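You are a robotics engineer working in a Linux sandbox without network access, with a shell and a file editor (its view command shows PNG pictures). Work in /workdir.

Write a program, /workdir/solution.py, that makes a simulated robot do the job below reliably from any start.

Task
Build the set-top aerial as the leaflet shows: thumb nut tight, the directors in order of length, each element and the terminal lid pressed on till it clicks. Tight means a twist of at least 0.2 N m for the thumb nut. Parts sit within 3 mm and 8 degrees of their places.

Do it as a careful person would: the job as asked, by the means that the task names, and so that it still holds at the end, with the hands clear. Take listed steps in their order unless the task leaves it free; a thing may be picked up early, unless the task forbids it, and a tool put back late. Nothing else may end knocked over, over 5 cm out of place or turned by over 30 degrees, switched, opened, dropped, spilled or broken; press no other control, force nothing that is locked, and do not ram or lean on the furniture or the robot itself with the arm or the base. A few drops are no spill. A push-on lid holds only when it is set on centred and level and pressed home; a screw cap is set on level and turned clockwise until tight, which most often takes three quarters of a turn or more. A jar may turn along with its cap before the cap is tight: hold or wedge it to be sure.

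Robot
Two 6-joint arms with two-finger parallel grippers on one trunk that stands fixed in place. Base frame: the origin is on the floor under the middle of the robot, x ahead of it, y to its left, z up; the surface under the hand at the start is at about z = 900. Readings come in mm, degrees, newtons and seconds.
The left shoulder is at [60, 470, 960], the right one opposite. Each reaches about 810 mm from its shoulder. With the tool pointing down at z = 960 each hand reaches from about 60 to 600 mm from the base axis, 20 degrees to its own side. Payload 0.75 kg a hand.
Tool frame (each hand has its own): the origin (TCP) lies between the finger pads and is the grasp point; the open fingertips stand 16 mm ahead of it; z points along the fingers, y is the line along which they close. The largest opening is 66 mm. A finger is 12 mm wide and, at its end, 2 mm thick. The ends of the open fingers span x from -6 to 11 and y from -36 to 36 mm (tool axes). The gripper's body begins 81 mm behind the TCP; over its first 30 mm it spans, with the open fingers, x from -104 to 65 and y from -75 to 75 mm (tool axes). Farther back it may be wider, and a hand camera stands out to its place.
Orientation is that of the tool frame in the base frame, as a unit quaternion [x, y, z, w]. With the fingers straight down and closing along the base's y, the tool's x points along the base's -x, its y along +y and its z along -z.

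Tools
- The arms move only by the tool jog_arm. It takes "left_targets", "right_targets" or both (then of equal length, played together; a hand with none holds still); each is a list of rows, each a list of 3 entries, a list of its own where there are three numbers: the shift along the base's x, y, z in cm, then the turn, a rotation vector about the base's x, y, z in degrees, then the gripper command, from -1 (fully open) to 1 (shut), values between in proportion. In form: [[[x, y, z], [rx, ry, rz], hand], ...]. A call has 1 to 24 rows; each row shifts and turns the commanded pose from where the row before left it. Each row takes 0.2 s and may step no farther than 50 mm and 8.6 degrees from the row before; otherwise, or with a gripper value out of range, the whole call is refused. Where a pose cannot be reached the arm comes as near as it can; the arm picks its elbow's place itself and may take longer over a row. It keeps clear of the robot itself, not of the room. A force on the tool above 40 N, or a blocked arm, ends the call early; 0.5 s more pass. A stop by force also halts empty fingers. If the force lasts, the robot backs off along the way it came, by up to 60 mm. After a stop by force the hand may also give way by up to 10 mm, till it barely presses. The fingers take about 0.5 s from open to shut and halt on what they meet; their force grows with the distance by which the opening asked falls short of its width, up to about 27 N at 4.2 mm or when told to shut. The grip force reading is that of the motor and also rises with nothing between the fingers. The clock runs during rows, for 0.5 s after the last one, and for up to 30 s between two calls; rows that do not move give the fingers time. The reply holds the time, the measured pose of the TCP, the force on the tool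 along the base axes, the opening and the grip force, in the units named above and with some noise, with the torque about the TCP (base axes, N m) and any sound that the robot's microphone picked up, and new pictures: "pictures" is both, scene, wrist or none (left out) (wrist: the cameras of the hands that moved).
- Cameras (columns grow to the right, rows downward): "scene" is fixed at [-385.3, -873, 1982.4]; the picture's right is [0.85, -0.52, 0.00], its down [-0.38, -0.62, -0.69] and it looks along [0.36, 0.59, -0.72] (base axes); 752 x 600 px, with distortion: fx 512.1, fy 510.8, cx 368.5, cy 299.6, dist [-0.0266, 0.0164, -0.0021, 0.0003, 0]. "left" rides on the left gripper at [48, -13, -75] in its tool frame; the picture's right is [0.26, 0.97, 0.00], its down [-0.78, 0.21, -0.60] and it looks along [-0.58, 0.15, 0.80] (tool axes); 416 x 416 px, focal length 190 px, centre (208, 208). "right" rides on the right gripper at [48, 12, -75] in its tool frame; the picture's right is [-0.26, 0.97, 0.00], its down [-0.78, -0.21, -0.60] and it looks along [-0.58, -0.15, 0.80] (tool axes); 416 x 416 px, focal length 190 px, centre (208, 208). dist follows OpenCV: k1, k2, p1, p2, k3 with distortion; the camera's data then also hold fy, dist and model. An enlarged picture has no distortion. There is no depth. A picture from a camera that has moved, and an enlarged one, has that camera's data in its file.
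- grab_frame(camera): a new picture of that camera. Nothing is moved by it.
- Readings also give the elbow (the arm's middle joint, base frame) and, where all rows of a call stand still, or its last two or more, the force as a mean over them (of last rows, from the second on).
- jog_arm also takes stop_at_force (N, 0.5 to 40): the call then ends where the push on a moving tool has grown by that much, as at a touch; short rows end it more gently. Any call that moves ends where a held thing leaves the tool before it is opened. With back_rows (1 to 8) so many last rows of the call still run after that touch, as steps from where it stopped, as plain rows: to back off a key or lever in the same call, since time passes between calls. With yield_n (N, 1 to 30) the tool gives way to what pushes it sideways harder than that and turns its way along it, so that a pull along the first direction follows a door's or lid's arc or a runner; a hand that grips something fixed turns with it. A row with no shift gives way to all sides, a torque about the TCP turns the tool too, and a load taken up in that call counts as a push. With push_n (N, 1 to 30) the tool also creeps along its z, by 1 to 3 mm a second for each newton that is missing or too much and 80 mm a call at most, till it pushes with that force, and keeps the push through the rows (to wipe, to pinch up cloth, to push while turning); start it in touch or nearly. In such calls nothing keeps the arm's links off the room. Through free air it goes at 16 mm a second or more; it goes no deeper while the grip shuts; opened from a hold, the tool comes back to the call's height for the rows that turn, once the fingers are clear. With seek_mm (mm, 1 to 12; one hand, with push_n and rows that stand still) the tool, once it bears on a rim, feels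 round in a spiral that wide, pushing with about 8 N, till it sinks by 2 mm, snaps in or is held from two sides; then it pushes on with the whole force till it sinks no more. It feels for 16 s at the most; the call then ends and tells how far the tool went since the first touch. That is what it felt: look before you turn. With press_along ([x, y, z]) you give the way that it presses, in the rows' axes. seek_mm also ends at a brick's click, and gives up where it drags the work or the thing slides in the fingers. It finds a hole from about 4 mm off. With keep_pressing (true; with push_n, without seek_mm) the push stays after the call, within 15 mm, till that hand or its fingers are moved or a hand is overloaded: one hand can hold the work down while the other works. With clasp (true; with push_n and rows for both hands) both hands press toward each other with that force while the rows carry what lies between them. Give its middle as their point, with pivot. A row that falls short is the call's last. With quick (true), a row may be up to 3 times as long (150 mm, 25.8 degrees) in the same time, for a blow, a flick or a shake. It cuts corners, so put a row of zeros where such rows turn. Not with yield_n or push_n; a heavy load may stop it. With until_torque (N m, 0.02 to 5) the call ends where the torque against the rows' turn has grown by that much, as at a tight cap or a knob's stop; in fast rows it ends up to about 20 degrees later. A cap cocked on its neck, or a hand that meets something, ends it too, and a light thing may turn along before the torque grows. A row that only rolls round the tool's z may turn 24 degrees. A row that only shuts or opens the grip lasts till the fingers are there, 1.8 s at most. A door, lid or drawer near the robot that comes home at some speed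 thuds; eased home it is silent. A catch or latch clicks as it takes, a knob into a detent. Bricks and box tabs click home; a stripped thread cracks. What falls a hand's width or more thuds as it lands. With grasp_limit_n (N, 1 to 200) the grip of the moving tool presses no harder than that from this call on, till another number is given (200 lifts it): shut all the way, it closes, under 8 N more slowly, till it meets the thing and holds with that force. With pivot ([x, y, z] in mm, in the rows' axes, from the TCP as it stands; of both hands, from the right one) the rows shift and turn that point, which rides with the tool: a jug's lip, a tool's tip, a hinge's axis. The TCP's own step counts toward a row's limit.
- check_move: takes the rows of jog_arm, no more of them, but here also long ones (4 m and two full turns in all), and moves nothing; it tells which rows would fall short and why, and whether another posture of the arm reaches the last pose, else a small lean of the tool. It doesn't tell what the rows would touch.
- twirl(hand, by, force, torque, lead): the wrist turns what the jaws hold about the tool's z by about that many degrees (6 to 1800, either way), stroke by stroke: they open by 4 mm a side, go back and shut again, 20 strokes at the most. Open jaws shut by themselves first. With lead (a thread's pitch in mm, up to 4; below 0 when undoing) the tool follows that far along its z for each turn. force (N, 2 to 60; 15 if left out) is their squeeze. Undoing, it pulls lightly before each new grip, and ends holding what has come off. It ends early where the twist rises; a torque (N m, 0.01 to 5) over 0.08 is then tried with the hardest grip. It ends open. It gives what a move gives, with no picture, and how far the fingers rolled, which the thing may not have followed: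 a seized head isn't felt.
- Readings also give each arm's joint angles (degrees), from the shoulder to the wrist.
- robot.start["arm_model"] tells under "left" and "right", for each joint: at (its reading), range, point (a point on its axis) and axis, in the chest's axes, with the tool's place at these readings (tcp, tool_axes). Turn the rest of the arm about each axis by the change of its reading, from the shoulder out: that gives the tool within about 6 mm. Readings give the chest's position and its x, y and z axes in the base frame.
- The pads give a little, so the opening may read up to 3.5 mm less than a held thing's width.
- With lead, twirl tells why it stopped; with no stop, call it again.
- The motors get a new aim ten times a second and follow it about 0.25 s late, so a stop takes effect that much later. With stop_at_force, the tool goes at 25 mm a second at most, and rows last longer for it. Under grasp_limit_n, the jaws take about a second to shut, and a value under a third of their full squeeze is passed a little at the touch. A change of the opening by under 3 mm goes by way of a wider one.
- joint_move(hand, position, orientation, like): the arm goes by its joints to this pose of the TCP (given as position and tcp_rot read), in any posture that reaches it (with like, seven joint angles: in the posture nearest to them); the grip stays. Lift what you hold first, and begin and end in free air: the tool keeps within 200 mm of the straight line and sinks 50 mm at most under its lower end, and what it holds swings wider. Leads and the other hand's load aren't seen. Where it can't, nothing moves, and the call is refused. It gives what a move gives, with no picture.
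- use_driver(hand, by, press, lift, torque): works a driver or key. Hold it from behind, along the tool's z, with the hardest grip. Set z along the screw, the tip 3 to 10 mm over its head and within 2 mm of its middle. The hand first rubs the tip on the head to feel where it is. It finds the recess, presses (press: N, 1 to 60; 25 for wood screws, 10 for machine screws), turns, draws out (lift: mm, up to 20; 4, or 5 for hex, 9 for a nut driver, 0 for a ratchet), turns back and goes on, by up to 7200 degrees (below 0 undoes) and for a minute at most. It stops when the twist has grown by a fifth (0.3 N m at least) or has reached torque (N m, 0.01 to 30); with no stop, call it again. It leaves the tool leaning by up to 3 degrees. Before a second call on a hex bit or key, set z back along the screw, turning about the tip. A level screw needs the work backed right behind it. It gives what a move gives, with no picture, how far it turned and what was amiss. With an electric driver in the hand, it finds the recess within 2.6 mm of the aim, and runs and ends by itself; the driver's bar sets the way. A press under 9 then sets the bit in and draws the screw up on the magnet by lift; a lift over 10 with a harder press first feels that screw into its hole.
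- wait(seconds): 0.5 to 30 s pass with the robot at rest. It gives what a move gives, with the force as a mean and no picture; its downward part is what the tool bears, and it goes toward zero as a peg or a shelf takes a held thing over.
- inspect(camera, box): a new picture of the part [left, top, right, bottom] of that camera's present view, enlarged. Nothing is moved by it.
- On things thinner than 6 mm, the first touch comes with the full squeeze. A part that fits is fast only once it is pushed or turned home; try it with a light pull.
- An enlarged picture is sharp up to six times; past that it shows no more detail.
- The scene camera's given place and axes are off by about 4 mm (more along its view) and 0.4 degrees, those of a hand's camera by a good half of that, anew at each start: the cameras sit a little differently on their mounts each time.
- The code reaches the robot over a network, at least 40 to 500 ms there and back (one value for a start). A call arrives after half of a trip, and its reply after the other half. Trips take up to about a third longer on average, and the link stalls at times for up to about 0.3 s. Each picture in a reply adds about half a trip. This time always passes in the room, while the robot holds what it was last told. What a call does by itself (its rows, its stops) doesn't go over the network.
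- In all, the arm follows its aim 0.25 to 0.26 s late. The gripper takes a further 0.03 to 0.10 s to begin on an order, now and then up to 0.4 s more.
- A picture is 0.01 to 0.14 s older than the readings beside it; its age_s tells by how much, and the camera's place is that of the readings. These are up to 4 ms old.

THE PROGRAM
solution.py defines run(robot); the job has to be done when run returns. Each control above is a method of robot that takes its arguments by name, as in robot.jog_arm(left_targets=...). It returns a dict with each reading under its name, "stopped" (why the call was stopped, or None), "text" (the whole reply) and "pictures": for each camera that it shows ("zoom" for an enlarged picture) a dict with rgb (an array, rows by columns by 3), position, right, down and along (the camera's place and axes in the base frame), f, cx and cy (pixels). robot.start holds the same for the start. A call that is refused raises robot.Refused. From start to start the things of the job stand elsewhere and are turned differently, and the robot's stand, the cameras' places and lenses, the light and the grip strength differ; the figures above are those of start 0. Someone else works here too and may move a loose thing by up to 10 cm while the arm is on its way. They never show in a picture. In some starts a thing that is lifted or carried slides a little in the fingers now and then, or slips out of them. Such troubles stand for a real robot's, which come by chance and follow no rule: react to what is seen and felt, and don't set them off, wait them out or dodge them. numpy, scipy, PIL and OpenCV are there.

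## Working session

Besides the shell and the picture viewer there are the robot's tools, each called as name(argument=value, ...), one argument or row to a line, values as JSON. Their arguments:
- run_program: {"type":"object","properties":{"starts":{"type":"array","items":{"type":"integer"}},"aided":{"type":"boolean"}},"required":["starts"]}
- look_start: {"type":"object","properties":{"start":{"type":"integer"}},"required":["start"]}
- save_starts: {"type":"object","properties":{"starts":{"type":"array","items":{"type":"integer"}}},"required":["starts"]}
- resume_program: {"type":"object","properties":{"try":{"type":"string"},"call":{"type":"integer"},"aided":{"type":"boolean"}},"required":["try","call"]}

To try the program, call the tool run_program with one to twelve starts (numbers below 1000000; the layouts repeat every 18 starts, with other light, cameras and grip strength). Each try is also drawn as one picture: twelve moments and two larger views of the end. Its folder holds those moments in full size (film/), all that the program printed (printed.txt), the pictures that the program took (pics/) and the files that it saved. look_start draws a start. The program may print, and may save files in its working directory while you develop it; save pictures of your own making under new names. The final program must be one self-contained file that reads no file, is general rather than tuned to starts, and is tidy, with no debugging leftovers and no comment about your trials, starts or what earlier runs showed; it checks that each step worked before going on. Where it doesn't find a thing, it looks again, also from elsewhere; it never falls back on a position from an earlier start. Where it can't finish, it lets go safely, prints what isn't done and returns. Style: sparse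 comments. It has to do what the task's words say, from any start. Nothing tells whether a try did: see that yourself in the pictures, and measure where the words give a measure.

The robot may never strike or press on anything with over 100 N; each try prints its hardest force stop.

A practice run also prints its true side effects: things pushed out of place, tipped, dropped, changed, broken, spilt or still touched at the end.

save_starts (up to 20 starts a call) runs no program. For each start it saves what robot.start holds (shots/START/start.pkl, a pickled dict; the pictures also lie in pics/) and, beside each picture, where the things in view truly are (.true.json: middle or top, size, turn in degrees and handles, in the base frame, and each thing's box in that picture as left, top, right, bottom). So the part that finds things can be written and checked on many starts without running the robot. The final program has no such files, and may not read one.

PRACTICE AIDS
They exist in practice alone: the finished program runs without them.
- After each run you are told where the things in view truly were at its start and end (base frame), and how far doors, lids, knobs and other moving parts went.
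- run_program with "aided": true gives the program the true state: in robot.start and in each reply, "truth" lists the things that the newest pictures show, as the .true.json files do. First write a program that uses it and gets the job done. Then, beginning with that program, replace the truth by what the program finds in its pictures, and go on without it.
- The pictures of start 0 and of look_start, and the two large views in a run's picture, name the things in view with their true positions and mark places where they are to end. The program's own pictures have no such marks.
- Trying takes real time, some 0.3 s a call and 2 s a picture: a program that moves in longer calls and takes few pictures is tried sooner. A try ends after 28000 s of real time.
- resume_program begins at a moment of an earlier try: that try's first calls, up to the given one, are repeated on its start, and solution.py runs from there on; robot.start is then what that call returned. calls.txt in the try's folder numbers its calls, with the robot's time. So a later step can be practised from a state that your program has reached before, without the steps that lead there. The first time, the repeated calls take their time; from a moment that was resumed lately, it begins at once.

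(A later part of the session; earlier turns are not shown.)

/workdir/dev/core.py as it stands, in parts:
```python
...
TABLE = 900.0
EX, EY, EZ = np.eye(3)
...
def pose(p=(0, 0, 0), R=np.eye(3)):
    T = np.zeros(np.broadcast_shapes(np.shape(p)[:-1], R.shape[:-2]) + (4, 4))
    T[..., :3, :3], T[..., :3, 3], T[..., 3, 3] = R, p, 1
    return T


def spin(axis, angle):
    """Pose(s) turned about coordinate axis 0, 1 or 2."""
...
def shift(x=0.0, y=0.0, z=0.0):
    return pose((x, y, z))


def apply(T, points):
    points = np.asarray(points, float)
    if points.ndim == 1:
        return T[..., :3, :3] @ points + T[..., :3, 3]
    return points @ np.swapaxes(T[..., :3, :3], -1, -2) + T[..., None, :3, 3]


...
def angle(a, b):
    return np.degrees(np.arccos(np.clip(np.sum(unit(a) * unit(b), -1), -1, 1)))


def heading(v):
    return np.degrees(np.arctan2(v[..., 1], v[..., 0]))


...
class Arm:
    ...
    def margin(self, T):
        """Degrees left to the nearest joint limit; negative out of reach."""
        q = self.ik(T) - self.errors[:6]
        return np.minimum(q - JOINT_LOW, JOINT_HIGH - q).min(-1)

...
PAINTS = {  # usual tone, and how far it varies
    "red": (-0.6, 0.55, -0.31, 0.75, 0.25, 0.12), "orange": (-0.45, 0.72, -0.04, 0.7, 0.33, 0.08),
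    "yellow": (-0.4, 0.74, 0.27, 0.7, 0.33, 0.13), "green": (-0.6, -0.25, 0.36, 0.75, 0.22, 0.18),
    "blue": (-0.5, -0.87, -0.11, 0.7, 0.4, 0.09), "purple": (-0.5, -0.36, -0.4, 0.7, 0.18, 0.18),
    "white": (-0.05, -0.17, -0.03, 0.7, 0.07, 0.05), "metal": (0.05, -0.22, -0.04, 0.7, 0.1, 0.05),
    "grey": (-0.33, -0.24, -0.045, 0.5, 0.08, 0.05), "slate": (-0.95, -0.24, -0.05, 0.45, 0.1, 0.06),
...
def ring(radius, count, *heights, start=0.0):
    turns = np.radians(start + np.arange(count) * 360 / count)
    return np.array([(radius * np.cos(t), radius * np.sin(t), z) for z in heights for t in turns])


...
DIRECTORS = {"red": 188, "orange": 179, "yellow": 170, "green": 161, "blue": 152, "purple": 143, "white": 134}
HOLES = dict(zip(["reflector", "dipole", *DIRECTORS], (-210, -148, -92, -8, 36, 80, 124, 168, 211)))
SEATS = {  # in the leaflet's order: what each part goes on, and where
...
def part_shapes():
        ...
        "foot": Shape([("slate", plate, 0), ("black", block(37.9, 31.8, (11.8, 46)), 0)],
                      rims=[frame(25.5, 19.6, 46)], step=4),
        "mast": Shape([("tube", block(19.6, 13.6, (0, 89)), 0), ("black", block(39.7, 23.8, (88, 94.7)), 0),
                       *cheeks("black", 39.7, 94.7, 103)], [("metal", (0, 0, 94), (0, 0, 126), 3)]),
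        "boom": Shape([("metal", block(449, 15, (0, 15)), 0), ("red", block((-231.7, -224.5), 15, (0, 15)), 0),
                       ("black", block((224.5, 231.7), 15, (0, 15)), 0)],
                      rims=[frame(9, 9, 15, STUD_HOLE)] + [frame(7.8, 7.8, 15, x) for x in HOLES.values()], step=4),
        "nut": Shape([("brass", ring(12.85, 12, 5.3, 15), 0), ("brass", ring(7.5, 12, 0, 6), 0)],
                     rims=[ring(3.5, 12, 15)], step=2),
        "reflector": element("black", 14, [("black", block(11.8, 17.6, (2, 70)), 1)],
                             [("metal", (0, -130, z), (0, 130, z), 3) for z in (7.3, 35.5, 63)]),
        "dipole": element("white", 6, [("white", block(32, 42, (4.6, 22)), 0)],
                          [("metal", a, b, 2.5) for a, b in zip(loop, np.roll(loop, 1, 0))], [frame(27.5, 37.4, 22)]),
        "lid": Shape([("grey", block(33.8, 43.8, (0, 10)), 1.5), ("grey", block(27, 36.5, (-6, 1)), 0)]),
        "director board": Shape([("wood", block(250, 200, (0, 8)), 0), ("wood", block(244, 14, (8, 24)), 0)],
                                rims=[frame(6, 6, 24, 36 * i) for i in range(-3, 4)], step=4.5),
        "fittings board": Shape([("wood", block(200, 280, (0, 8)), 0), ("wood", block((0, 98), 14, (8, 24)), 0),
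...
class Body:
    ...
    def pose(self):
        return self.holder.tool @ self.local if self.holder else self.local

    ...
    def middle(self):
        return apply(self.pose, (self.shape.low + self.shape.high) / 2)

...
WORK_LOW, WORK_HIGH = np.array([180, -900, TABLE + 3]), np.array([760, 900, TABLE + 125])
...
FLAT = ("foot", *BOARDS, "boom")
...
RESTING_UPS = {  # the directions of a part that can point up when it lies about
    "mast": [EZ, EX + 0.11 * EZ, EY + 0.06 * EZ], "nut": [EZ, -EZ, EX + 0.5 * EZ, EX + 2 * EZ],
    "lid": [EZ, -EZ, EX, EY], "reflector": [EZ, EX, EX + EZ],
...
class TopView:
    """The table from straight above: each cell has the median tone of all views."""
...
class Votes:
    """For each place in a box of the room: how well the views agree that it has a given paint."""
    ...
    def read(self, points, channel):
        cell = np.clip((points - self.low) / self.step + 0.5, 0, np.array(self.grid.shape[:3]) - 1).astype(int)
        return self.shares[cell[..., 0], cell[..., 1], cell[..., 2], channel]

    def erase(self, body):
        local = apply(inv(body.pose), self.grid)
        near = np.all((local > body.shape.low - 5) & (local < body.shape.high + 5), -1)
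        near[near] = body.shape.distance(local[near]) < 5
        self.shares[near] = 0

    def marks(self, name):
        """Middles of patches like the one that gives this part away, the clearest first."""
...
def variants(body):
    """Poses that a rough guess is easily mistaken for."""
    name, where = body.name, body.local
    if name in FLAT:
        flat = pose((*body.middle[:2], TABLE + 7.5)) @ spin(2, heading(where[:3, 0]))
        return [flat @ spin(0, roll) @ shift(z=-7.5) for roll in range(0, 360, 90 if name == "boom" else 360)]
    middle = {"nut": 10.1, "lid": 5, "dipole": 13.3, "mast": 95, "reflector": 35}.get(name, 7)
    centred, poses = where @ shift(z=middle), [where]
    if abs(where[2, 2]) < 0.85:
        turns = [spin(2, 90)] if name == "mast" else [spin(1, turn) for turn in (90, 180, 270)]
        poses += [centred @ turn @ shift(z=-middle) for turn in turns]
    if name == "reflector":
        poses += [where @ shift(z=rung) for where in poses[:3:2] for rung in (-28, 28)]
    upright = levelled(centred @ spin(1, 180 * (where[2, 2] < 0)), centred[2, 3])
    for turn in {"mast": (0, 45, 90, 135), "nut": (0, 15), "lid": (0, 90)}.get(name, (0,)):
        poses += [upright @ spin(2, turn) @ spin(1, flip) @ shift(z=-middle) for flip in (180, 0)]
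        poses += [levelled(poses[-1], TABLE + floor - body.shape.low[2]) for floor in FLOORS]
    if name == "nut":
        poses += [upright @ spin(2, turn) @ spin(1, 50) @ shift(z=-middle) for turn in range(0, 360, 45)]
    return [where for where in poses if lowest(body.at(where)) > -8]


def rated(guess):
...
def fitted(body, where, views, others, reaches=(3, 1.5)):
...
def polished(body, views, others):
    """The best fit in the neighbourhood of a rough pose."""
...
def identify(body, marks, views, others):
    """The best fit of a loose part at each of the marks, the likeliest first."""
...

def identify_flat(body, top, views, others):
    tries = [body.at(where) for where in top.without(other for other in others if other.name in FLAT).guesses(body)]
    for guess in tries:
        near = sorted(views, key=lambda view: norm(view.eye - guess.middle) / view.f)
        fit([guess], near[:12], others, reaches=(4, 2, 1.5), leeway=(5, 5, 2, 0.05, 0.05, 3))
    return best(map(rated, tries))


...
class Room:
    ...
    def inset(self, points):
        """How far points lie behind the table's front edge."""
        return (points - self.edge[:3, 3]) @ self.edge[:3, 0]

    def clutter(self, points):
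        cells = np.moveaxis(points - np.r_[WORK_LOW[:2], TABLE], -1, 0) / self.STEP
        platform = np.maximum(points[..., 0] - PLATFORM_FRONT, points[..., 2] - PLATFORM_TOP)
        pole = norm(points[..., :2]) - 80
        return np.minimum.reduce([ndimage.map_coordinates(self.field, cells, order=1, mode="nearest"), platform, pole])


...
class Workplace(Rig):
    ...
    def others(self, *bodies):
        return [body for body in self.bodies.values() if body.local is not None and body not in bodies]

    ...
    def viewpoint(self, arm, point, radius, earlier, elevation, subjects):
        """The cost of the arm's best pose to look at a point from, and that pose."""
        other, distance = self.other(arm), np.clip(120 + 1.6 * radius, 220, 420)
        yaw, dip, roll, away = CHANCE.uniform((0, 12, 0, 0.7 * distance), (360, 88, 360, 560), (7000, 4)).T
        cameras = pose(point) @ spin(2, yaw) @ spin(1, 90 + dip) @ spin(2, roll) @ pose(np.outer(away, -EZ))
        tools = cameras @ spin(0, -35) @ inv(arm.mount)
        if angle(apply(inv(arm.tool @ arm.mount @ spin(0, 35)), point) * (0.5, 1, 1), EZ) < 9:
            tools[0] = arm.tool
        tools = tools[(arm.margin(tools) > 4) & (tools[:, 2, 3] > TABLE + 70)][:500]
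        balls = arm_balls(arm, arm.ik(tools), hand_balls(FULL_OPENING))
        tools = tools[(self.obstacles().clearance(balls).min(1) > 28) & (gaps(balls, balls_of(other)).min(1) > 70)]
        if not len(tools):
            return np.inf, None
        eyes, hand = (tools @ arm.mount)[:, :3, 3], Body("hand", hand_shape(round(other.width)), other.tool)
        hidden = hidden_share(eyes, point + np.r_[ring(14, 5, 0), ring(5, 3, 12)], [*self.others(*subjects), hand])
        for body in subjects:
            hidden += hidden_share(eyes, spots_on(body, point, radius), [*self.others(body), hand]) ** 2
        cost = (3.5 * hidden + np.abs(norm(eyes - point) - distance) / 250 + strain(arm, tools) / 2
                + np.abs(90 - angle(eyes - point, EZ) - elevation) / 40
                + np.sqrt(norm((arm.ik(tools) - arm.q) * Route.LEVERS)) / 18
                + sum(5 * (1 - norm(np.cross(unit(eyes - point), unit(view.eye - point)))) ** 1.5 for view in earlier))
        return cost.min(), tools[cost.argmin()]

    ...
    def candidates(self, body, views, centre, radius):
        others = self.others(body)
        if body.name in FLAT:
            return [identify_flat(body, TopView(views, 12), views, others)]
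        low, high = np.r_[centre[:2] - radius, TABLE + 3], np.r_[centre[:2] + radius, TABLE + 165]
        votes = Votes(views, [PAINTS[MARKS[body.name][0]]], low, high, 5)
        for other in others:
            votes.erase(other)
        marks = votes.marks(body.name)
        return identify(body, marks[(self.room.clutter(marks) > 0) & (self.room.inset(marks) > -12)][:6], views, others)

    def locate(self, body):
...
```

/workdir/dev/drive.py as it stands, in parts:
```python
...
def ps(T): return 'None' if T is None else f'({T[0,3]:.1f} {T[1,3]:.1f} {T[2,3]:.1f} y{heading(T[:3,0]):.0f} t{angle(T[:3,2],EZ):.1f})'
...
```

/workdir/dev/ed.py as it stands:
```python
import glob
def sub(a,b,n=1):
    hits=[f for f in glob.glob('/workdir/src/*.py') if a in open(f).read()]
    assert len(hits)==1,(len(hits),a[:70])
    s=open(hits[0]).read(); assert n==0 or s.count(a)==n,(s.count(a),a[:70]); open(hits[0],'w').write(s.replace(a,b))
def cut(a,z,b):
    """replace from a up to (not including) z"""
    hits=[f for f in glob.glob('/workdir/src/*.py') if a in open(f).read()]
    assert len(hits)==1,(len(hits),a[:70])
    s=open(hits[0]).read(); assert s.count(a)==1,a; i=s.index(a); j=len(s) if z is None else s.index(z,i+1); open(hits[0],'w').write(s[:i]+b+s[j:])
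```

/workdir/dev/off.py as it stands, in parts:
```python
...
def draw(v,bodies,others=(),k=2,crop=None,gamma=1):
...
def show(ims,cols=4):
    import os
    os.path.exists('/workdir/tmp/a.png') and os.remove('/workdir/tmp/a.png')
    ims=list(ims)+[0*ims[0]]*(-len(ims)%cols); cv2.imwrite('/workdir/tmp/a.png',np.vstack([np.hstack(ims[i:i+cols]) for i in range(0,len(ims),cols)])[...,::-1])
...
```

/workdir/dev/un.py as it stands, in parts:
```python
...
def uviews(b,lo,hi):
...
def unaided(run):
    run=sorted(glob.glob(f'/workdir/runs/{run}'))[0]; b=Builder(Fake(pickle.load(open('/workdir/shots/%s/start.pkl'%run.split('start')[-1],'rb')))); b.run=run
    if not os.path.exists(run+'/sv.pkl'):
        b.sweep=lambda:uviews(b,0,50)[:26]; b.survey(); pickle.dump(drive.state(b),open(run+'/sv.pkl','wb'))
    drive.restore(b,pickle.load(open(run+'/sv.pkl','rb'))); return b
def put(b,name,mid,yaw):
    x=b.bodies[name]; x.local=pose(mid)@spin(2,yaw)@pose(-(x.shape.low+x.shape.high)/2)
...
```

View /workdir/tmp/a.png

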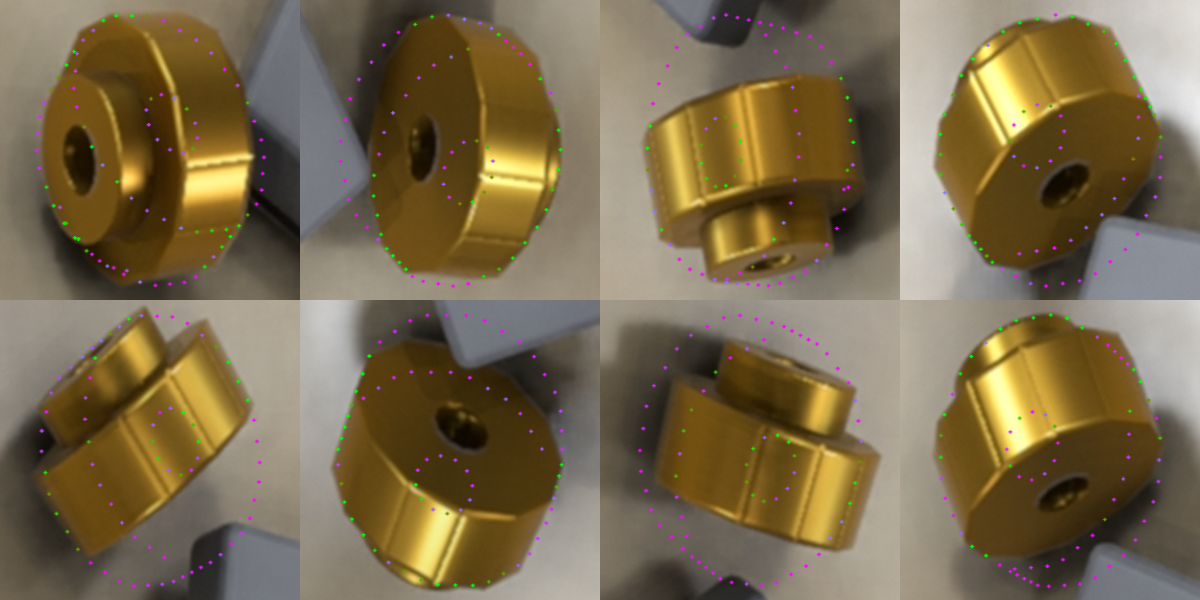

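```bash
cd /workdir/dev; python - <<'E'
from ed import *
sub('''"nut": [EZ, -EZ, EX + 0.5 * EZ, EX + 2 * EZ],''','''"nut": [EZ, -EZ, EX + 0.27 * EY, EX + EZ],''')
sub('''        flat = pose((*body.middle[:2], TABLE + 7.5)) @ spin(2, heading(where[:3, 0]))
        return [flat @ spin(0, roll) @ shift(z=-7.5) for roll in range(0, 360, 90 if name == "boom" else 360)]
''','''        flat = pose((*body.middle[:2], TABLE + 7.5)) @ spin(2, heading(where[:3, 0]))
        leaning = pose(body.middle, flat[:3, :3]) @ spin(1, angle(where[:3, 0], EZ) - 90)
        poses = [axis @ spin(0, roll) @ shift(z=-7.5) for axis in (flat, leaning) for roll in range(0, 360, 90)]
        return poses if name == "boom" else poses[:1]
''')
sub('''        poses += [upright @ spin(2, turn) @ spin(1, 50) @ shift(z=-middle) for turn in range(0, 360, 45)]
''','''        poses += [upright @ spin(2, turn) @ spin(1, 50) @ shift(z=-middle) for turn in range(0, 360, 45)]
        on_rim = pose((*centred[:2, 3], max(centred[2, 3], TABLE + 12.4))) @ spin(2, np.arange(0, 360, 30))
        poses += list(on_rim @ spin(1, 90) @ spin(2, 15) @ shift(z=-middle))
''')
sub('''rims=[ring(3.5, 12, 15)], step=2),''','''rims=[ring(3.5, 12, 15)], step=2),''')
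sub('''def identify_flat(body, top, views, others):''','''def identify_fallen_boom(boom, views, others):
    """The best fits of the boom, however it is rolled and whatever it leans on, starting from its red cap."""
    votes = Votes(views, [PAINTS["metal"], PAINTS["red"]], WORK_LOW, WORK_HIGH + 90 * EZ, 6)
    for other in others:
        votes.erase(other)
    bar = np.outer(np.arange(20, 450, 15), EX)
    turns = (spin(2, np.arange(360))[:, None] @ spin(1, np.arange(-30, 31))).reshape(-1, 4, 4)
    found = []
    for cap in votes.marks("red")[:10]:
        T = pose(cap) @ turns
        T = T[apply(T, bar[-1])[:, 2] > TABLE]
        core, *flanks = (votes.read(apply(T, bar + aside), 0) for aside in (0 * EY, 18 * EY, -18 * EY, 20 * EZ))
        merit = np.mean(core - np.mean(flanks, 0), -1)
        found.append((merit.max(), T[merit.argmax()] @ shift(228, 0, -7.5)))
    likely = sorted(found, key=lambda option: -option[0])[:3]
    tries = [polished(fitted(boom, where, views, others, (8, 4, 2)), views, others) for _, where in likely]
    return sorted(tries, key=lambda guess: -guess.score)


def identify_flat(body, top, views, others):''')
sub('''        if body.name in FLAT:
            return [identify_flat(body, TopView(views, 12), views, others)]
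''','''        if body.name == "foot":
            return [identify_flat(body, TopView(views, 12), views, others)]
        if body.name == "boom":
            return identify_fallen_boom(body, views, others)
''')
sub('''        return identify(body, marks[(self.room.clutter(marks) > 0) & (self.room.inset(marks) > -12)][:6], views, others)
''','''        marks = marks[(self.room.clutter(marks) > 0) & (self.room.inset(marks) > -12)]
        low = marks[:, 2] < TABLE + 55
        return identify(body, np.r_[marks[low][:9], marks[~low][:4]], views, others)
''')
sub('''        tools = tools[(arm.margin(tools) > 4) & (tools[:, 2, 3] > TABLE + 70)][:500]
''','''        tools = tools[(arm.margin(tools) > 4) & (tools[:, 2, 3] > TABLE + (70 if subjects else 200))][:500]
''')
E
cat > t.py <<'E'
from un import *
def S(c): return [(ps(g.pose),round(float(g.support),2),round(float(g.score),2)) for g in c]
ims=[]
if '1' in sys.argv:
  b=unaided('032_start1807'); B=b.bodies
  put(b,'foot',(373,-102,923),80); put(b,'mast',(373,-102,975),80); put(b,'boom',(382,-51,1012),80); put(b,'lid',(413,-333,908),-121); put(b,'dipole',(379,-396,923),36)
  V={v.n:v for v in uviews(b,300,490)}; nut=B['nut']
  for wide,close in(((319,321,323,327),(329,332)),((334,335,339,341),(343,346)),((348,352,354,356),(358,361)),((428,430,433),(435,437))):
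    W=[V[n] for n in wide]; C=[V[n] for n in close]; t=time.time()
    c=b.candidates(nut,W,np.array([400,-270,915.]),230); print(S(c[:2]),round(time.time()-t))
    g=polished(c[0],C,b.others(nut)); print('  ',S([g]))
  b=unaided('032_start1808'); B=b.bodies; d=np.array([1,6,0])
  put(b,'foot',d+(459,-239,923),93); put(b,'mast',d+(459,-240,975),93); put(b,'boom',d+(457,-191,1017),92); put(b,'nut',d+(459,-241,1031),0); put(b,'reflector',d+(465,-402,1050),92)
  V={v.n:v for v in uviews(b,540,690)}; x=B['dipole']; N=list(V)
  for hi in(563,575,587,597):
    W=[V[n] for n in N if n<=hi][-16:]; t=time.time(); print(hi,S(b.candidates(x,W,np.array([470,-380,915.]),230)[:2]),round(time.time()-t))
else:
  b=unaided('032_start1811'); B=b.bodies
  put(b,'foot',(421,-117,923),86); put(b,'mast',(421,-117,975),86); put(b,'red',(390,-504,911),-108); put(b,'yellow',(343,297,911),144)
  V={v.n:v for v in uviews(b,247,310)}; x=B['boom']; N=list(V)
  for hi in(258,267,276,287,299,310):
    W=[V[n] for n in N if n<=hi][-16:]; t=time.time(); print(hi,S(b.candidates(x,W,0,230)[:2]),round(time.time()-t))
  b=unaided('032_start1802'); B=b.bodies
  put(b,'foot',(370.5,78,923),-85); put(b,'mast',(370.5,78,975),-85); put(b,'red',(591,279,911),-124);put(b,'white',(344,542,911),176)
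  V={v.n:v for v in uviews(b,290,335)}; x=B['boom']; N=list(V)
  for hi in(297,301,312,323,334):
    W=[V[n] for n in N if n<=hi][-16:]; t=time.time(); c=b.candidates(x,W,0,230); print(hi,S(c[:2]),round(time.time()-t)); ims+=[draw(v,c[:1],k=1) for v in W[-4:]]
  show([cv2.resize(i,(300,300)) for i in ims],4)
E
python t.py 1 > /tmp/r1.txt 2>&1 & (sleep 1; python t.py 2); wait; cat /tmp/r1.txt
```

```text
258 [('(328.0 -5.3 907.3 y-90 t89.3)', 0.57, 0.72), ('(342.3 16.4 938.0 y-92 t176.7)', 0.1, 0.1)] 7
267 [('(327.7 -5.1 907.4 y-90 t90.2)', 0.57, 0.68), ('(275.3 -1.3 916.3 y-92 t178.2)', 0.14, 0.14)] 7
276 [('(335.1 -5.3 914.9 y-90 t179.4)', 0.36, 0.36), ('(321.8 -67.0 917.9 y84 t179.3)', 0.09, 0.09)] 7
287 [('(339.8 -8.9 922.8 y-90 t178.8)', 0.37, 0.37), ('(341.8 -203.1 923.8 y92 t177.3)', 0.2, 0.19)] 7
299 [('(327.6 -5.5 907.0 y-90 t89.2)', 0.47, 0.66), ('(323.3 -1.1 960.3 y-87 t170.2)', 0.17, 0.17)] 6
310 [('(331.7 8.9 917.2 y-90 t178.4)', 0.41, 0.41), ('(339.8 -8.9 922.8 y-90 t178.8)', 0.37, 0.37)] 7
297 [('(839.2 272.7 906.4 y-1 t90.0)', 0.11, 0.11), ('(203.7 259.0 909.2 y176 t90.1)', 0.06, -0.0)] 5
301 [('(841.0 275.2 909.8 y-2 t90.0)', 0.09, 0.14), ('(671.6 80.5 914.8 y-10 t179.6)', 0.06, 0.06)] 5
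312 [('(522.5 482.0 965.3 y100 t90.5)', 0.13, 0.13), ('(674.6 45.3 909.4 y-19 t91.1)', 0.07, 0.07)] 6
323 [('(365.4 138.7 1021.2 y94 t151.7)', 0.58, 0.58), ('(365.5 141.1 1019.3 y94 t151.7)', 0.54, 0.49)] 7
334 [('(841.0 -316.1 901.0 y3 t0.4)', 0.11, 0.12), ('(390.4 124.1 997.5 y101 t25.4)', 0.12, 0.07)] 7
[('(398.5 -299.2 899.6 y-155 t0.5)', 0.34, 0.59), ('(372.5 -332.2 948.7 y16 t175.4)', 0.1, -0.1)] 3
   [('(397.9 -298.1 900.9 y-153 t0.6)', 0.32, 0.4)]
[('(398.1 -297.1 901.3 y153 t2.4)', 0.4, 0.68)] 4
   [('(394.8 -287.0 912.1 y16 t89.7)', 0.66, 0.66)]
[('(397.4 -298.7 902.3 y82 t3.4)', 0.35, 0.53), ('(375.4 -286.8 916.9 y-169 t4.7)', 0.17, 0.29)] 5
   [('(394.8 -287.2 913.0 y16 t89.8)', 0.63, 0.63)]
[('(397.2 -296.5 902.5 y-125 t4.1)', 0.38, 0.68), ('(417.6 -348.6 956.2 y-37 t48.2)', 0.11, -0.6)] 2
   [('(395.0 -287.0 912.3 y17 t90.0)', 0.62, 0.62)]
563 [('(518.1 -482.8 917.4 y-125 t3.8)', 0.32, 0.58), ('(686.0 -200.6 910.2 y119 t1.1)', 0.16, 0.36)] 11
575 [('(516.5 -485.1 918.7 y-125 t13.5)', 0.46, 0.68), ('(538.8 -166.2 917.8 y-176 t47.1)', 0.38, 0.51)] 12
587 [('(516.1 -485.5 919.6 y55 t13.6)', 0.45, 0.65), ('(703.6 -192.6 915.8 y-56 t1.4)', 0.14, 0.33)] 11
597 [('(516.9 -485.2 918.4 y55 t13.7)', 0.4, 0.61), ('(520.0 -481.4 917.2 y56 t2.1)', 0.24, 0.45)] 9
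```

View /workdir/tmp/a.png

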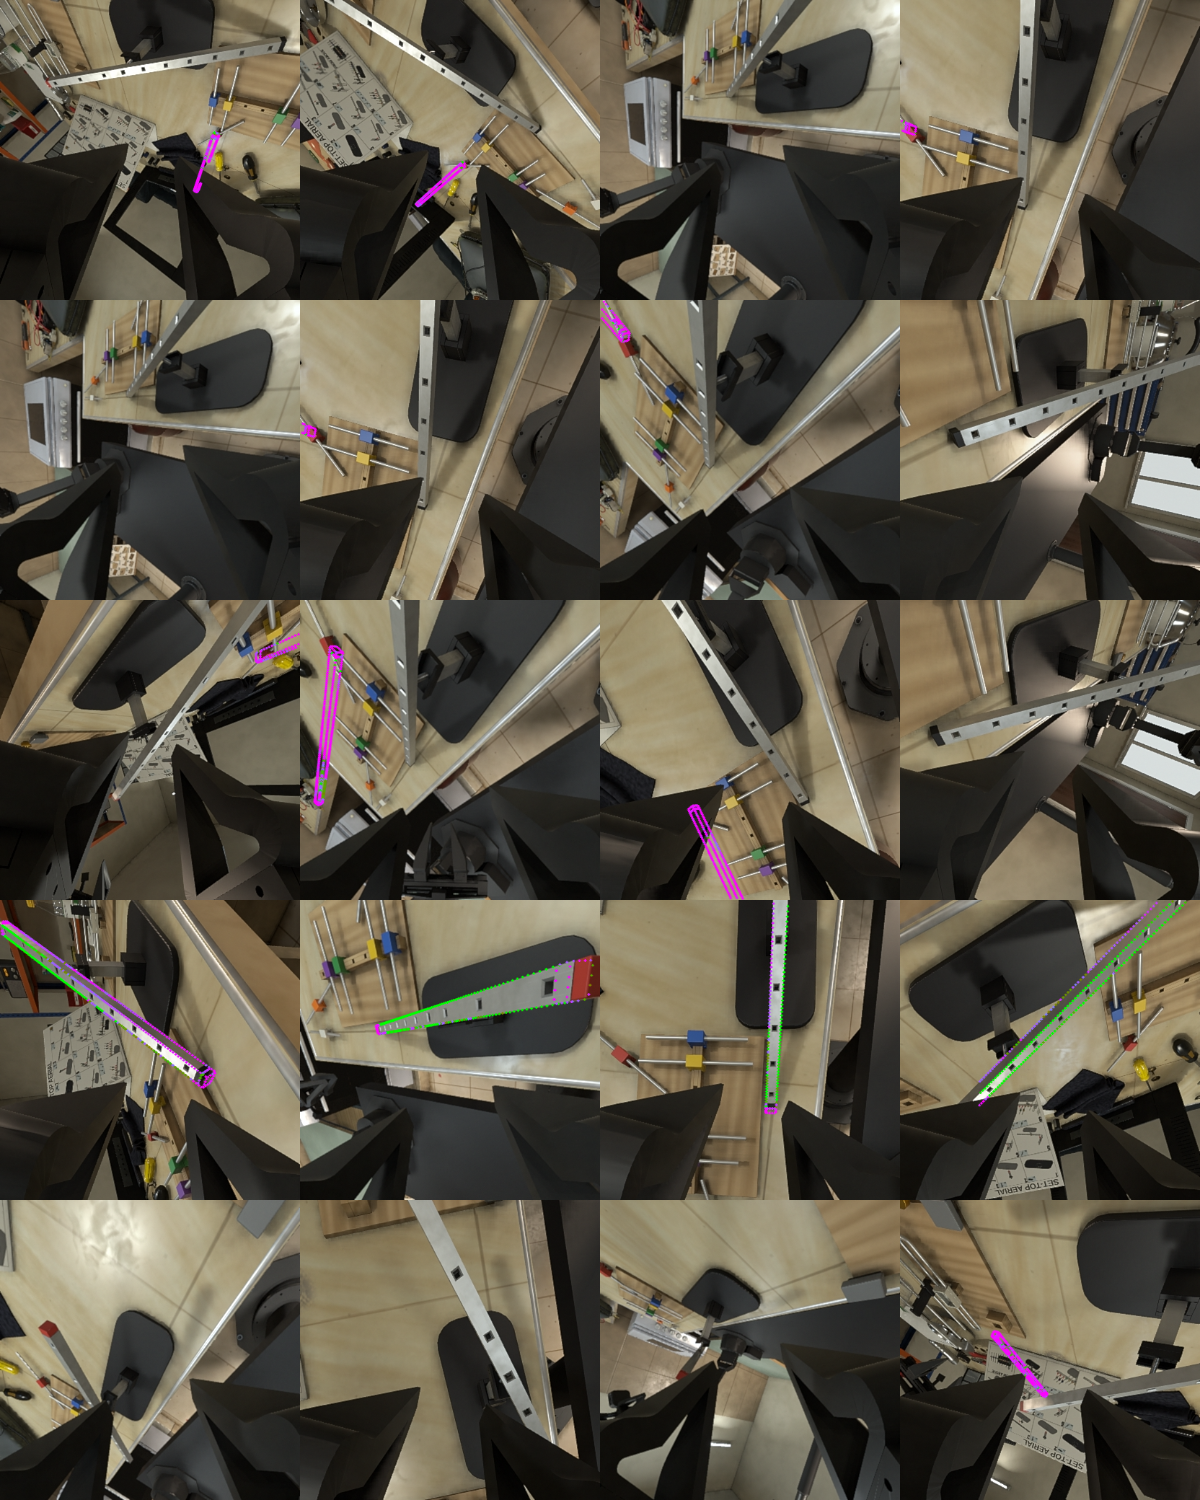

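```bash
cd /workdir && ls . dev src && wc -l src/*.py && cat src/h_find.py
```

```text
.:
dev
pics
runs
shots
solution.py
src
start0
tmp

dev:
__pycache__
anch.py
ba0.py
base0.py
build.py
cad.py
cal0.py
cl.py
cmds.py
col.py
core.py
dims.py
drive.py
ed.py
gt.py
lay.py
lg
memlog
mock.py
mocks
mont.py
obs.py
obs2.py
off.py
ov
presses.py
rec.py
replay.py
t.py
t1.py
t2.py
t_base.py
t_base2.py
t_base3.py
t_cal.py
t_case.py
t_find.py
t_fine.py
t_lim.py
t_mem.py
t_nosite.py
t_nut.py
t_nut2.py
t_obs.py
t_rev.py
t_site.py
t_survey.py
tr.py
un.py
use
x.py

src:
__pycache__
a_geom.py
b_arm.py
c_view.py
d_shape.py
e_parts.py
f_fit.py
g_calib.py
h_find.py
i_room.py
j_grasp.py
k_look.py
l_handle.py
m_site.py
n_build.py
   131 src/a_geom.py
   229 src/b_arm.py
   102 src/c_view.py
   101 src/d_shape.py
    65 src/e_parts.py
   177 src/f_fit.py
   149 src/g_calib.py
   316 src/h_find.py
   177 src/i_room.py
   123 src/j_grasp.py
   215 src/k_look.py
   247 src/l_handle.py
   197 src/m_site.py
   345 src/n_build.py
  2574 total


# ---------------------------------------------------------------- finding parts

WORK_LOW, WORK_HIGH = np.array([180, -900, TABLE + 3]), np.array([760, 900, TABLE + 125])
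BOARDS = ("director board", "fittings board")
FLAT = ("foot", *BOARDS, "boom")
FLOORS = (0, 8)  # heights of the table and of the boards' plates
MARKS = {  # the patch of paint that gives a part away: paint, place, size
    "dipole": ("white", (0, 0, 13), 30), **{paint: (paint, (0, 0, 6), 18) for paint in DIRECTORS},
    "reflector": ("black", (0, 0, 30), 18), "mast": ("black", (0, 0, 95), 24), "nut": ("brass", (0, 0, 10), 20),
    "lid": ("grey", (0, 0, 5), 30)}
RESTING_UPS = {  # the directions of a part that can point up when it lies about
    "mast": [EZ, EX + 0.11 * EZ, EY + 0.06 * EZ], "nut": [EZ, -EZ, EX + 0.27 * EY, EX + EZ],
    "lid": [EZ, -EZ, EX, EY], "reflector": [EZ, EX, EX + EZ],
    **dict.fromkeys(["dipole", *DIRECTORS], [EZ, -EZ, EX, EX + EZ])}


def standing(up):
    return spin(0, 180) if up[2] < -0.99 else pose(R=swing(up, EZ))


def round_outline(corners, step):
    return np.concatenate([between(a, b, step) for a, b in zip(corners, np.roll(corners, 1, 0))])


class TopView:
    """The table from straight above: each cell has the median tone of all views."""

    STEP = 2

    def __init__(self, views, height):
        axes = map(np.arange, WORK_LOW[:2], WORK_HIGH[:2], [self.STEP] * 2)
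        self.grid = np.stack(np.meshgrid(*axes, TABLE + height, indexing="ij"), -1)[:, :, 0]
        strips = [self.merge(views, strip) for strip in np.array_split(self.grid, 20)]
        self.tone, self.bare = map(np.concatenate, zip(*strips))

    @staticmethod
    def merge(views, grid):
        """The cells' tones, and how much they look like bare table."""
        tones, weights = [], []
        for view in views:
            uv, steepness = view.project(grid), (view.eye[2] - TABLE) ** 2 / norm(grid - view.eye) ** 3
            tones.append(view.tone(uv))
            weights.append(view.sees(uv) * (view.depth(grid) > 20) * steepness)
        tones, weights = np.array(tones), np.array(weights)
        order = np.argsort(tones[..., 0], 0)
        total = np.cumsum(np.take_along_axis(weights, order, 0), 0)
        median = np.take_along_axis(order, (total >= total[-1] / 2).argmax(0)[None], 0)
        return (np.take_along_axis(tones, median[..., None], 0)[0] * (total[-1] > 0)[..., None],
                np.sum(weights * likeness(tones, np.float32(PAINTS["table"])), 0) / (total[-1] + 1e-9))

    def like(self, paint):
        return likeness(self.tone, np.float32(PAINTS[paint]))

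    def under(self, body):
        local = apply(inv(body.pose), self.grid)
        return np.all((local > body.shape.low - 10) & (local < body.shape.high + 10), -1)

    def without(self, bodies):
        blanked = copy.copy(self)
        for body in bodies:
            blanked.tone = blanked.tone * ~self.under(body)[..., None]
        return blanked

    def cells(self, points):
        cell = np.clip((points[..., :2] - WORK_LOW[:2]) / self.STEP + 0.5, 0, np.array(self.bare.shape) - 1)
        return tuple(np.moveaxis(cell.astype(int), -1, 0))

    def match(self, layers, yaws, stride):
        """The pose on the table at which each layer's points read the most in its image."""
        (rows, columns), rim, found = self.bare.shape, 280, []
        layers = [(np.pad(np.float32(image) / len(points), rim), points) for image, points in layers]
        for yaw in yaws:
            total = sum(image[i:i + rows:stride, j:j + columns:stride] for image, points in layers
                        for i, j in np.round(apply(spin(2, yaw), points)[:, :2] / self.STEP).astype(int) + rim)
            x, y, _ = self.grid[::stride, ::stride][np.unravel_index(total.argmax(), total.shape)]
            found.append((total.max(), x, y, yaw))
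        _, x, y, yaw = max(found)
        return shift(x, y, TABLE) @ spin(2, yaw)

    def guesses(self, body):
        if body.name == "boom":
            light, holes = self.tone[..., 0], np.outer([STUD_HOLE, *HOLES.values()], EX)
            spots = np.minimum(ndimage.black_tophat(ndimage.gaussian_filter(light, 0.8), 7), 0.5)
            return [self.match([(3 * spots, holes), (self.like("metal"), holes + 12 * EX)], np.arange(0, 360, 1.2), 1)]
        paint, size = self.like("slate" if body.name == "foot" else "wood"), 2 * body.shape.high[:2]
        layers = [(sign * paint, round_outline(frame(*size - 12 * sign, 0), 30)) for sign in (1, -1)]
        rough = heading(self.match(layers, np.arange(0, 180, 3), 2)[:3, 0])
        where = self.match(layers, rough + np.arange(-2, 2.1, 0.5), 1)
        return [where @ spin(2, turn) @ pose(start) for turn in (0, 180) for start in [0 * EX, *ring(3.5, 3, 0)]]

    def front_edge(self):
        """A pose on the metal trim of the table's front, with x pointing onto the table."""
        trim = np.minimum(ndimage.black_tophat(self.tone[..., 1], (7, 1)), 0.06)
        return self.match([(trim, np.outer(np.linspace(-550, 550, 41), EY))], np.arange(-6, 6, 0.25), 1)

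    def covered(self, edge, bodies, size):
        """The cells under things at least this wide, other than the given bodies."""
        taken = (self.bare < 0.55) & (apply(inv(edge), self.grid)[..., 0] > 20)
        for body in bodies:
            taken &= ~self.under(body)
        disc = cv2.getStructuringElement(cv2.MORPH_ELLIPSE, (size // self.STEP | 1,) * 2)
        return cv2.morphologyEx(taken.astype(np.uint8), cv2.MORPH_OPEN, disc) > 0


class Votes:
    """For each place in a box of the room: how well the views agree that it has a given paint."""

    def __init__(self, views, paints, low, high, step):
        self.paints, self.low, self.step = np.array(paints, np.float32), low, step
        self.grid = np.stack(np.meshgrid(*map(np.arange, low, high, [step] * 3), indexing="ij", copy=False), -1)
        places = self.grid.reshape(-1, 3)
        total, count = np.zeros((len(paints), len(places)), np.float32), np.full(len(places), 0.15, np.float32)
        witnesses = np.zeros(len(places), np.uint8)
        for view in views:
            rough = self.grid[:, :, 0].reshape(-1, 3)
            uv, slack = view.project(rough), view.f * (high[2] - low[2]) / 200
            near = np.all((uv > -slack) & (uv < view.size + slack), -1) & (norm(rough - view.eye) < 3.3 * view.f)
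            images = [view.likeness(paint) for paint in self.paints]
            for index in batches(np.nonzero(np.repeat(near, self.grid.shape[2]))[0], 30000):
                uv = view.project(places[index])
                seen = view.sees(uv)
                index, (u, v) = index[seen], uv[seen].astype(int).T
                weight = np.minimum(view.f / norm(places[index] - view.eye), 1).astype(np.float32) ** 2
                for share, image in zip(total, images):
                    share[index] += weight * image[v, u]
                count[index] += weight
                witnesses[index] += 1
        total /= count * np.where(witnesses > 1, 1, 3)
        self.witnesses = witnesses.reshape(self.grid.shape[:3])
        self.shares = total.T.reshape(self.grid.shape[:3] + (-1,))

    def channel(self, paints):
        return norm(np.asarray(paints)[..., None, :] - self.paints).argmin(-1)

    def read(self, points, channel):
        cell = np.clip((points - self.low) / self.step + 0.5, 0, np.array(self.grid.shape[:3]) - 1).astype(int)
        return self.shares[cell[..., 0], cell[..., 1], cell[..., 2], channel]

    def erase(self, body):
        local = apply(inv(body.pose), self.grid)
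        near = np.all((local > body.shape.low - 5) & (local < body.shape.high + 5), -1)
        near[near] = body.shape.distance(local[near]) < 5
        self.shares[near] = 0

    def marks(self, name):
        """Middles of patches like the one that gives this part away, the clearest first."""
        paint, _, size = MARKS[name]
        share, blur = self.shares[..., self.channel(PAINTS[paint])] ** 2, size / 4 / self.step
        share = (ndimage.gaussian_filter(share, (blur, blur, 0.5), mode="constant")
                 - 0.8 * ndimage.gaussian_filter(share, (3 * blur, 3 * blur, 0.5), mode="constant"))
        peaks = (share == ndimage.maximum_filter(share, 5)) & (share > 0.004)
        return self.grid[peaks][np.argsort(-share[peaks])]


def guesses(body, mark, views):
    """Poses that explain the paints round a mark, the best one for each way the part may lie."""
    shape, (_, anchor, size) = body.shape, MARKS[body.name]
    radius = norm(shape.corners - anchor).max() + size / 4 + 8
    low = np.r_[mark[:2] - radius, TABLE + 1]
    high = np.r_[mark[:2] + radius, mark[2] + min(radius, 10 + shape.high[2] - anchor[2]) + 20]
    votes = Votes(views, np.unique(shape.paints, axis=0), low, high, np.clip(radius / 40, 2, 3))
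    channel = votes.channel(shape.paints)
    odds = 1 / np.sqrt(np.bincount(channel)[channel])
    pick = CHANCE.choice(len(channel), 160, p=odds / odds.sum())
    skin, normals, channel = shape.skin[pick] - anchor, shape.normals[pick], channel[pick]
    gyration = np.sqrt(np.mean(norm(skin) ** 2) - np.mean(skin ** 2, 0))

    def merit(T):
        inner = apply(T, skin - normals * (1.8 + size / 50))
        outer = apply(T, skin + normals * (3.5 + size / 50))
        sunk = np.maximum(TABLE - inner[..., 2].min(-1), 0)
        return np.mean(votes.read(inner, channel) - 0.7 * votes.read(outer, channel), -1) - 0.02 * sunk

    found = []
    for up in RESTING_UPS[body.name]:
        for rise in (0, -22, 22) if body.name == "reflector" and up is EZ else (0,):
            T = pose(mark + rise * EZ) @ spin(2, np.arange(0, 360, 1.5)) @ standing(up)
            for spread in (9, 7, 5, 4, 3, 2, 1.5, 1):
                T = np.repeat(T[np.argsort(-merit(T))[:2 + int(spread * 2)]], 16, 0)
                noise = CHANCE.normal(size=(len(T), 6)) * spread * (np.arange(len(T)) % 16 > 0)[:, None]
                T = T @ pose(noise[:, :3] * (0.3 + size / 150), rot(noise[:, 3:] * np.minimum(40 / gyration, 0.5)))
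            score = merit(T)
            found.append((score.max(), T[score.argmax()] @ shift(*-np.array(anchor))))
    return found


def lowest(body):
    return apply(body.pose, body.shape.corners)[:, 2].min() - TABLE


def variants(body):
    """Poses that a rough guess is easily mistaken for."""
    name, where = body.name, body.local
    if name in FLAT:
        flat = pose((*body.middle[:2], TABLE + 7.5)) @ spin(2, heading(where[:3, 0]))
        leaning = pose(body.middle, flat[:3, :3]) @ spin(1, angle(where[:3, 0], EZ) - 90)
        poses = [axis @ spin(0, roll) @ shift(z=-7.5) for axis in (flat, leaning) for roll in range(0, 360, 90)]
        return poses if name == "boom" else poses[:1]
    middle = {"nut": 10.1, "lid": 5, "dipole": 13.3, "mast": 95, "reflector": 35}.get(name, 7)
    centred, poses = where @ shift(z=middle), [where]
    if abs(where[2, 2]) < 0.85:
        turns = [spin(2, 90)] if name == "mast" else [spin(1, turn) for turn in (90, 180, 270)]
        poses += [centred @ turn @ shift(z=-middle) for turn in turns]
    if name == "reflector":
        poses += [where @ shift(z=rung) for where in poses[:3:2] for rung in (-28, 28)]
    upright = levelled(centred @ spin(1, 180 * (where[2, 2] < 0)), centred[2, 3])
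    for turn in {"mast": (0, 45, 90, 135), "nut": (0, 15), "lid": (0, 90)}.get(name, (0,)):
        poses += [upright @ spin(2, turn) @ spin(1, flip) @ shift(z=-middle) for flip in (180, 0)]
        poses += [levelled(poses[-1], TABLE + floor - body.shape.low[2]) for floor in FLOORS]
    if name == "nut":
        poses += [upright @ spin(2, turn) @ spin(1, 50) @ shift(z=-middle) for turn in range(0, 360, 45)]
        on_rim = pose((*centred[:2, 3], max(centred[2, 3], TABLE + 12.4))) @ spin(2, np.arange(0, 360, 30))
        poses += list(on_rim @ spin(1, 90) @ spin(2, 15) @ shift(z=-middle))
    return [where for where in poses if lowest(body.at(where)) > -8]


def rated(guess):
    """Scores a fitted body that lies about: standing flat is likely, floating or sunk in the table is not."""
    height, upright = lowest(guess), guess.local[2, 2]
    flat = upright > 0.997 and min(abs(height - floor) for floor in FLOORS) < 2
    guess.score = guess.support + 0.04 * (upright > 0.95) + 0.04 * flat - 0.03 * max(-2 - height, height - 22, 0)
    return guess


def holes_shown(boom, views):
    """From -1 to 1: whether the boom's holes show as dark spots in the views that face their side."""
    holes, dark = apply(boom.pose, [(x, 0, 15) for x in HOLES.values()]), []
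    for view in views:
        spots = view.project(holes + np.outer((0, -8, 8), boom.pose[:3, 0])[:, None])
        light = view.tone(spots)[..., 0]
        seen = view.sees(spots).all(0) & (angle(view.eye - holes, boom.pose[:3, 2]) < 72)
        dark += list((light[1:].min(0) - light[0])[seen] > 0.08)
    return (2 * sum(dark) - len(dark)) / (len(dark) + 2)


def best(bodies):
    return max(bodies, key=lambda body: body.score)


def fitted(body, where, views, others, reaches=(3, 1.5)):
    guess = body.at(where)
    fit([guess], sharpest(views, guess.middle, 4), others, reaches, leeway=(10, 10, 10, 2, 2, 10))
    core = apply(guess.local, body.shape.skin[::6] - 2.5 * body.shape.normals[::6])
    overlap = sum(np.mean(other.shape.distance(apply(inv(other.pose), core)) < -0.5) for other in others)
    rated(guess).score -= overlap
    if body.name == "boom":
        guess.score += 0.3 * holes_shown(guess, views) + 0.15 * (guess.local[2, 2] > 0.9)
    return guess


def polished(body, views, others):
    """The best fit in the neighbourhood of a rough pose."""
    tries = [fitted(body, where, views, others) for where in [body.local, *variants(body)]]
    for spread in (2.5, 1.5):
        for guess in sorted(tries, key=lambda guess: -guess.score)[:3]:
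            tries += [fitted(body, nudged(guess.local, spread * step * (1, 1, 0.4, 1, 1, 2)), views, others)
                      for step in CHANCE.normal(size=(3, 6))]
    return best(tries)


def identify(body, marks, views, others):
    """The best fit of a loose part at each of the marks, the likeliest first."""
    found, most = [], 0.15
    for mark in marks:
        showing = sharpest(views, mark, 7)
        if body.shape.high.max() > 110:
            showing += [v for v in views if v.f < 250 and v not in showing and norm(v.eye - mark) < 500]
        options = guesses(body, mark, showing) if len(showing) > 1 else []
        own = max([0] + [merit for merit, _ in options])
        most = max(most, own)
        tries = [fitted(body, where, views, others, (6, 3, 1.5)) for merit, where in options if merit > 0.55 * most]
        if tries:
            found.append(polished(best(tries), views, others) if best(tries).score > 0.17 else best(tries))
            found[-1].score += own / 2
            if found[-1].score > 0.8:
                break
    return sorted(found, key=lambda guess: -guess.score)


def identify_fallen_boom(boom, views, others):
    """The best fits of the boom, however it is rolled and whatever it leans on, starting from its red cap."""
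    votes = Votes(views, [PAINTS["metal"], PAINTS["red"]], WORK_LOW, WORK_HIGH + 90 * EZ, 6)
    for other in others:
        votes.erase(other)
    bar = np.outer(np.arange(20, 450, 15), EX)
    turns = (spin(2, np.arange(360))[:, None] @ spin(1, np.arange(-30, 31))).reshape(-1, 4, 4)
    found = []
    for cap in votes.marks("red")[:10]:
        T = pose(cap) @ turns
        T = T[apply(T, bar[-1])[:, 2] > TABLE]
        core, *flanks = (votes.read(apply(T, bar + aside), 0) for aside in (0 * EY, 18 * EY, -18 * EY, 20 * EZ))
        merit = np.mean(core - np.mean(flanks, 0), -1)
        found.append((merit.max(), T[merit.argmax()] @ shift(228, 0, -7.5)))
    likely = sorted(found, key=lambda option: -option[0])[:3]
    tries = [polished(fitted(boom, where, views, others, (8, 4, 2)), views, others) for _, where in likely]
    return sorted(tries, key=lambda guess: -guess.score)


def identify_flat(body, top, views, others):
    tries = [body.at(where) for where in top.without(other for other in others if other.name in FLAT).guesses(body)]
    for guess in tries:
        near = sorted(views, key=lambda view: norm(view.eye - guess.middle) / view.f)
        fit([guess], near[:12], others, reaches=(4, 2, 1.5), leeway=(5, 5, 2, 0.05, 0.05, 3))
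    return best(map(rated, tries))


def identify_boards(boards, top, views, others):
    """The two boards look much alike, so each is tried in both places."""
    options = []
    for board in boards:
        first = identify_flat(board, top, views, others)
        options.append((first, identify_flat(board, top.without([first]), views, others)))
    return max(itertools.product(*options),
               key=lambda pair: sum(board.score for board in pair) + (norm(pair[0].middle - pair[1].middle) > 190))
```

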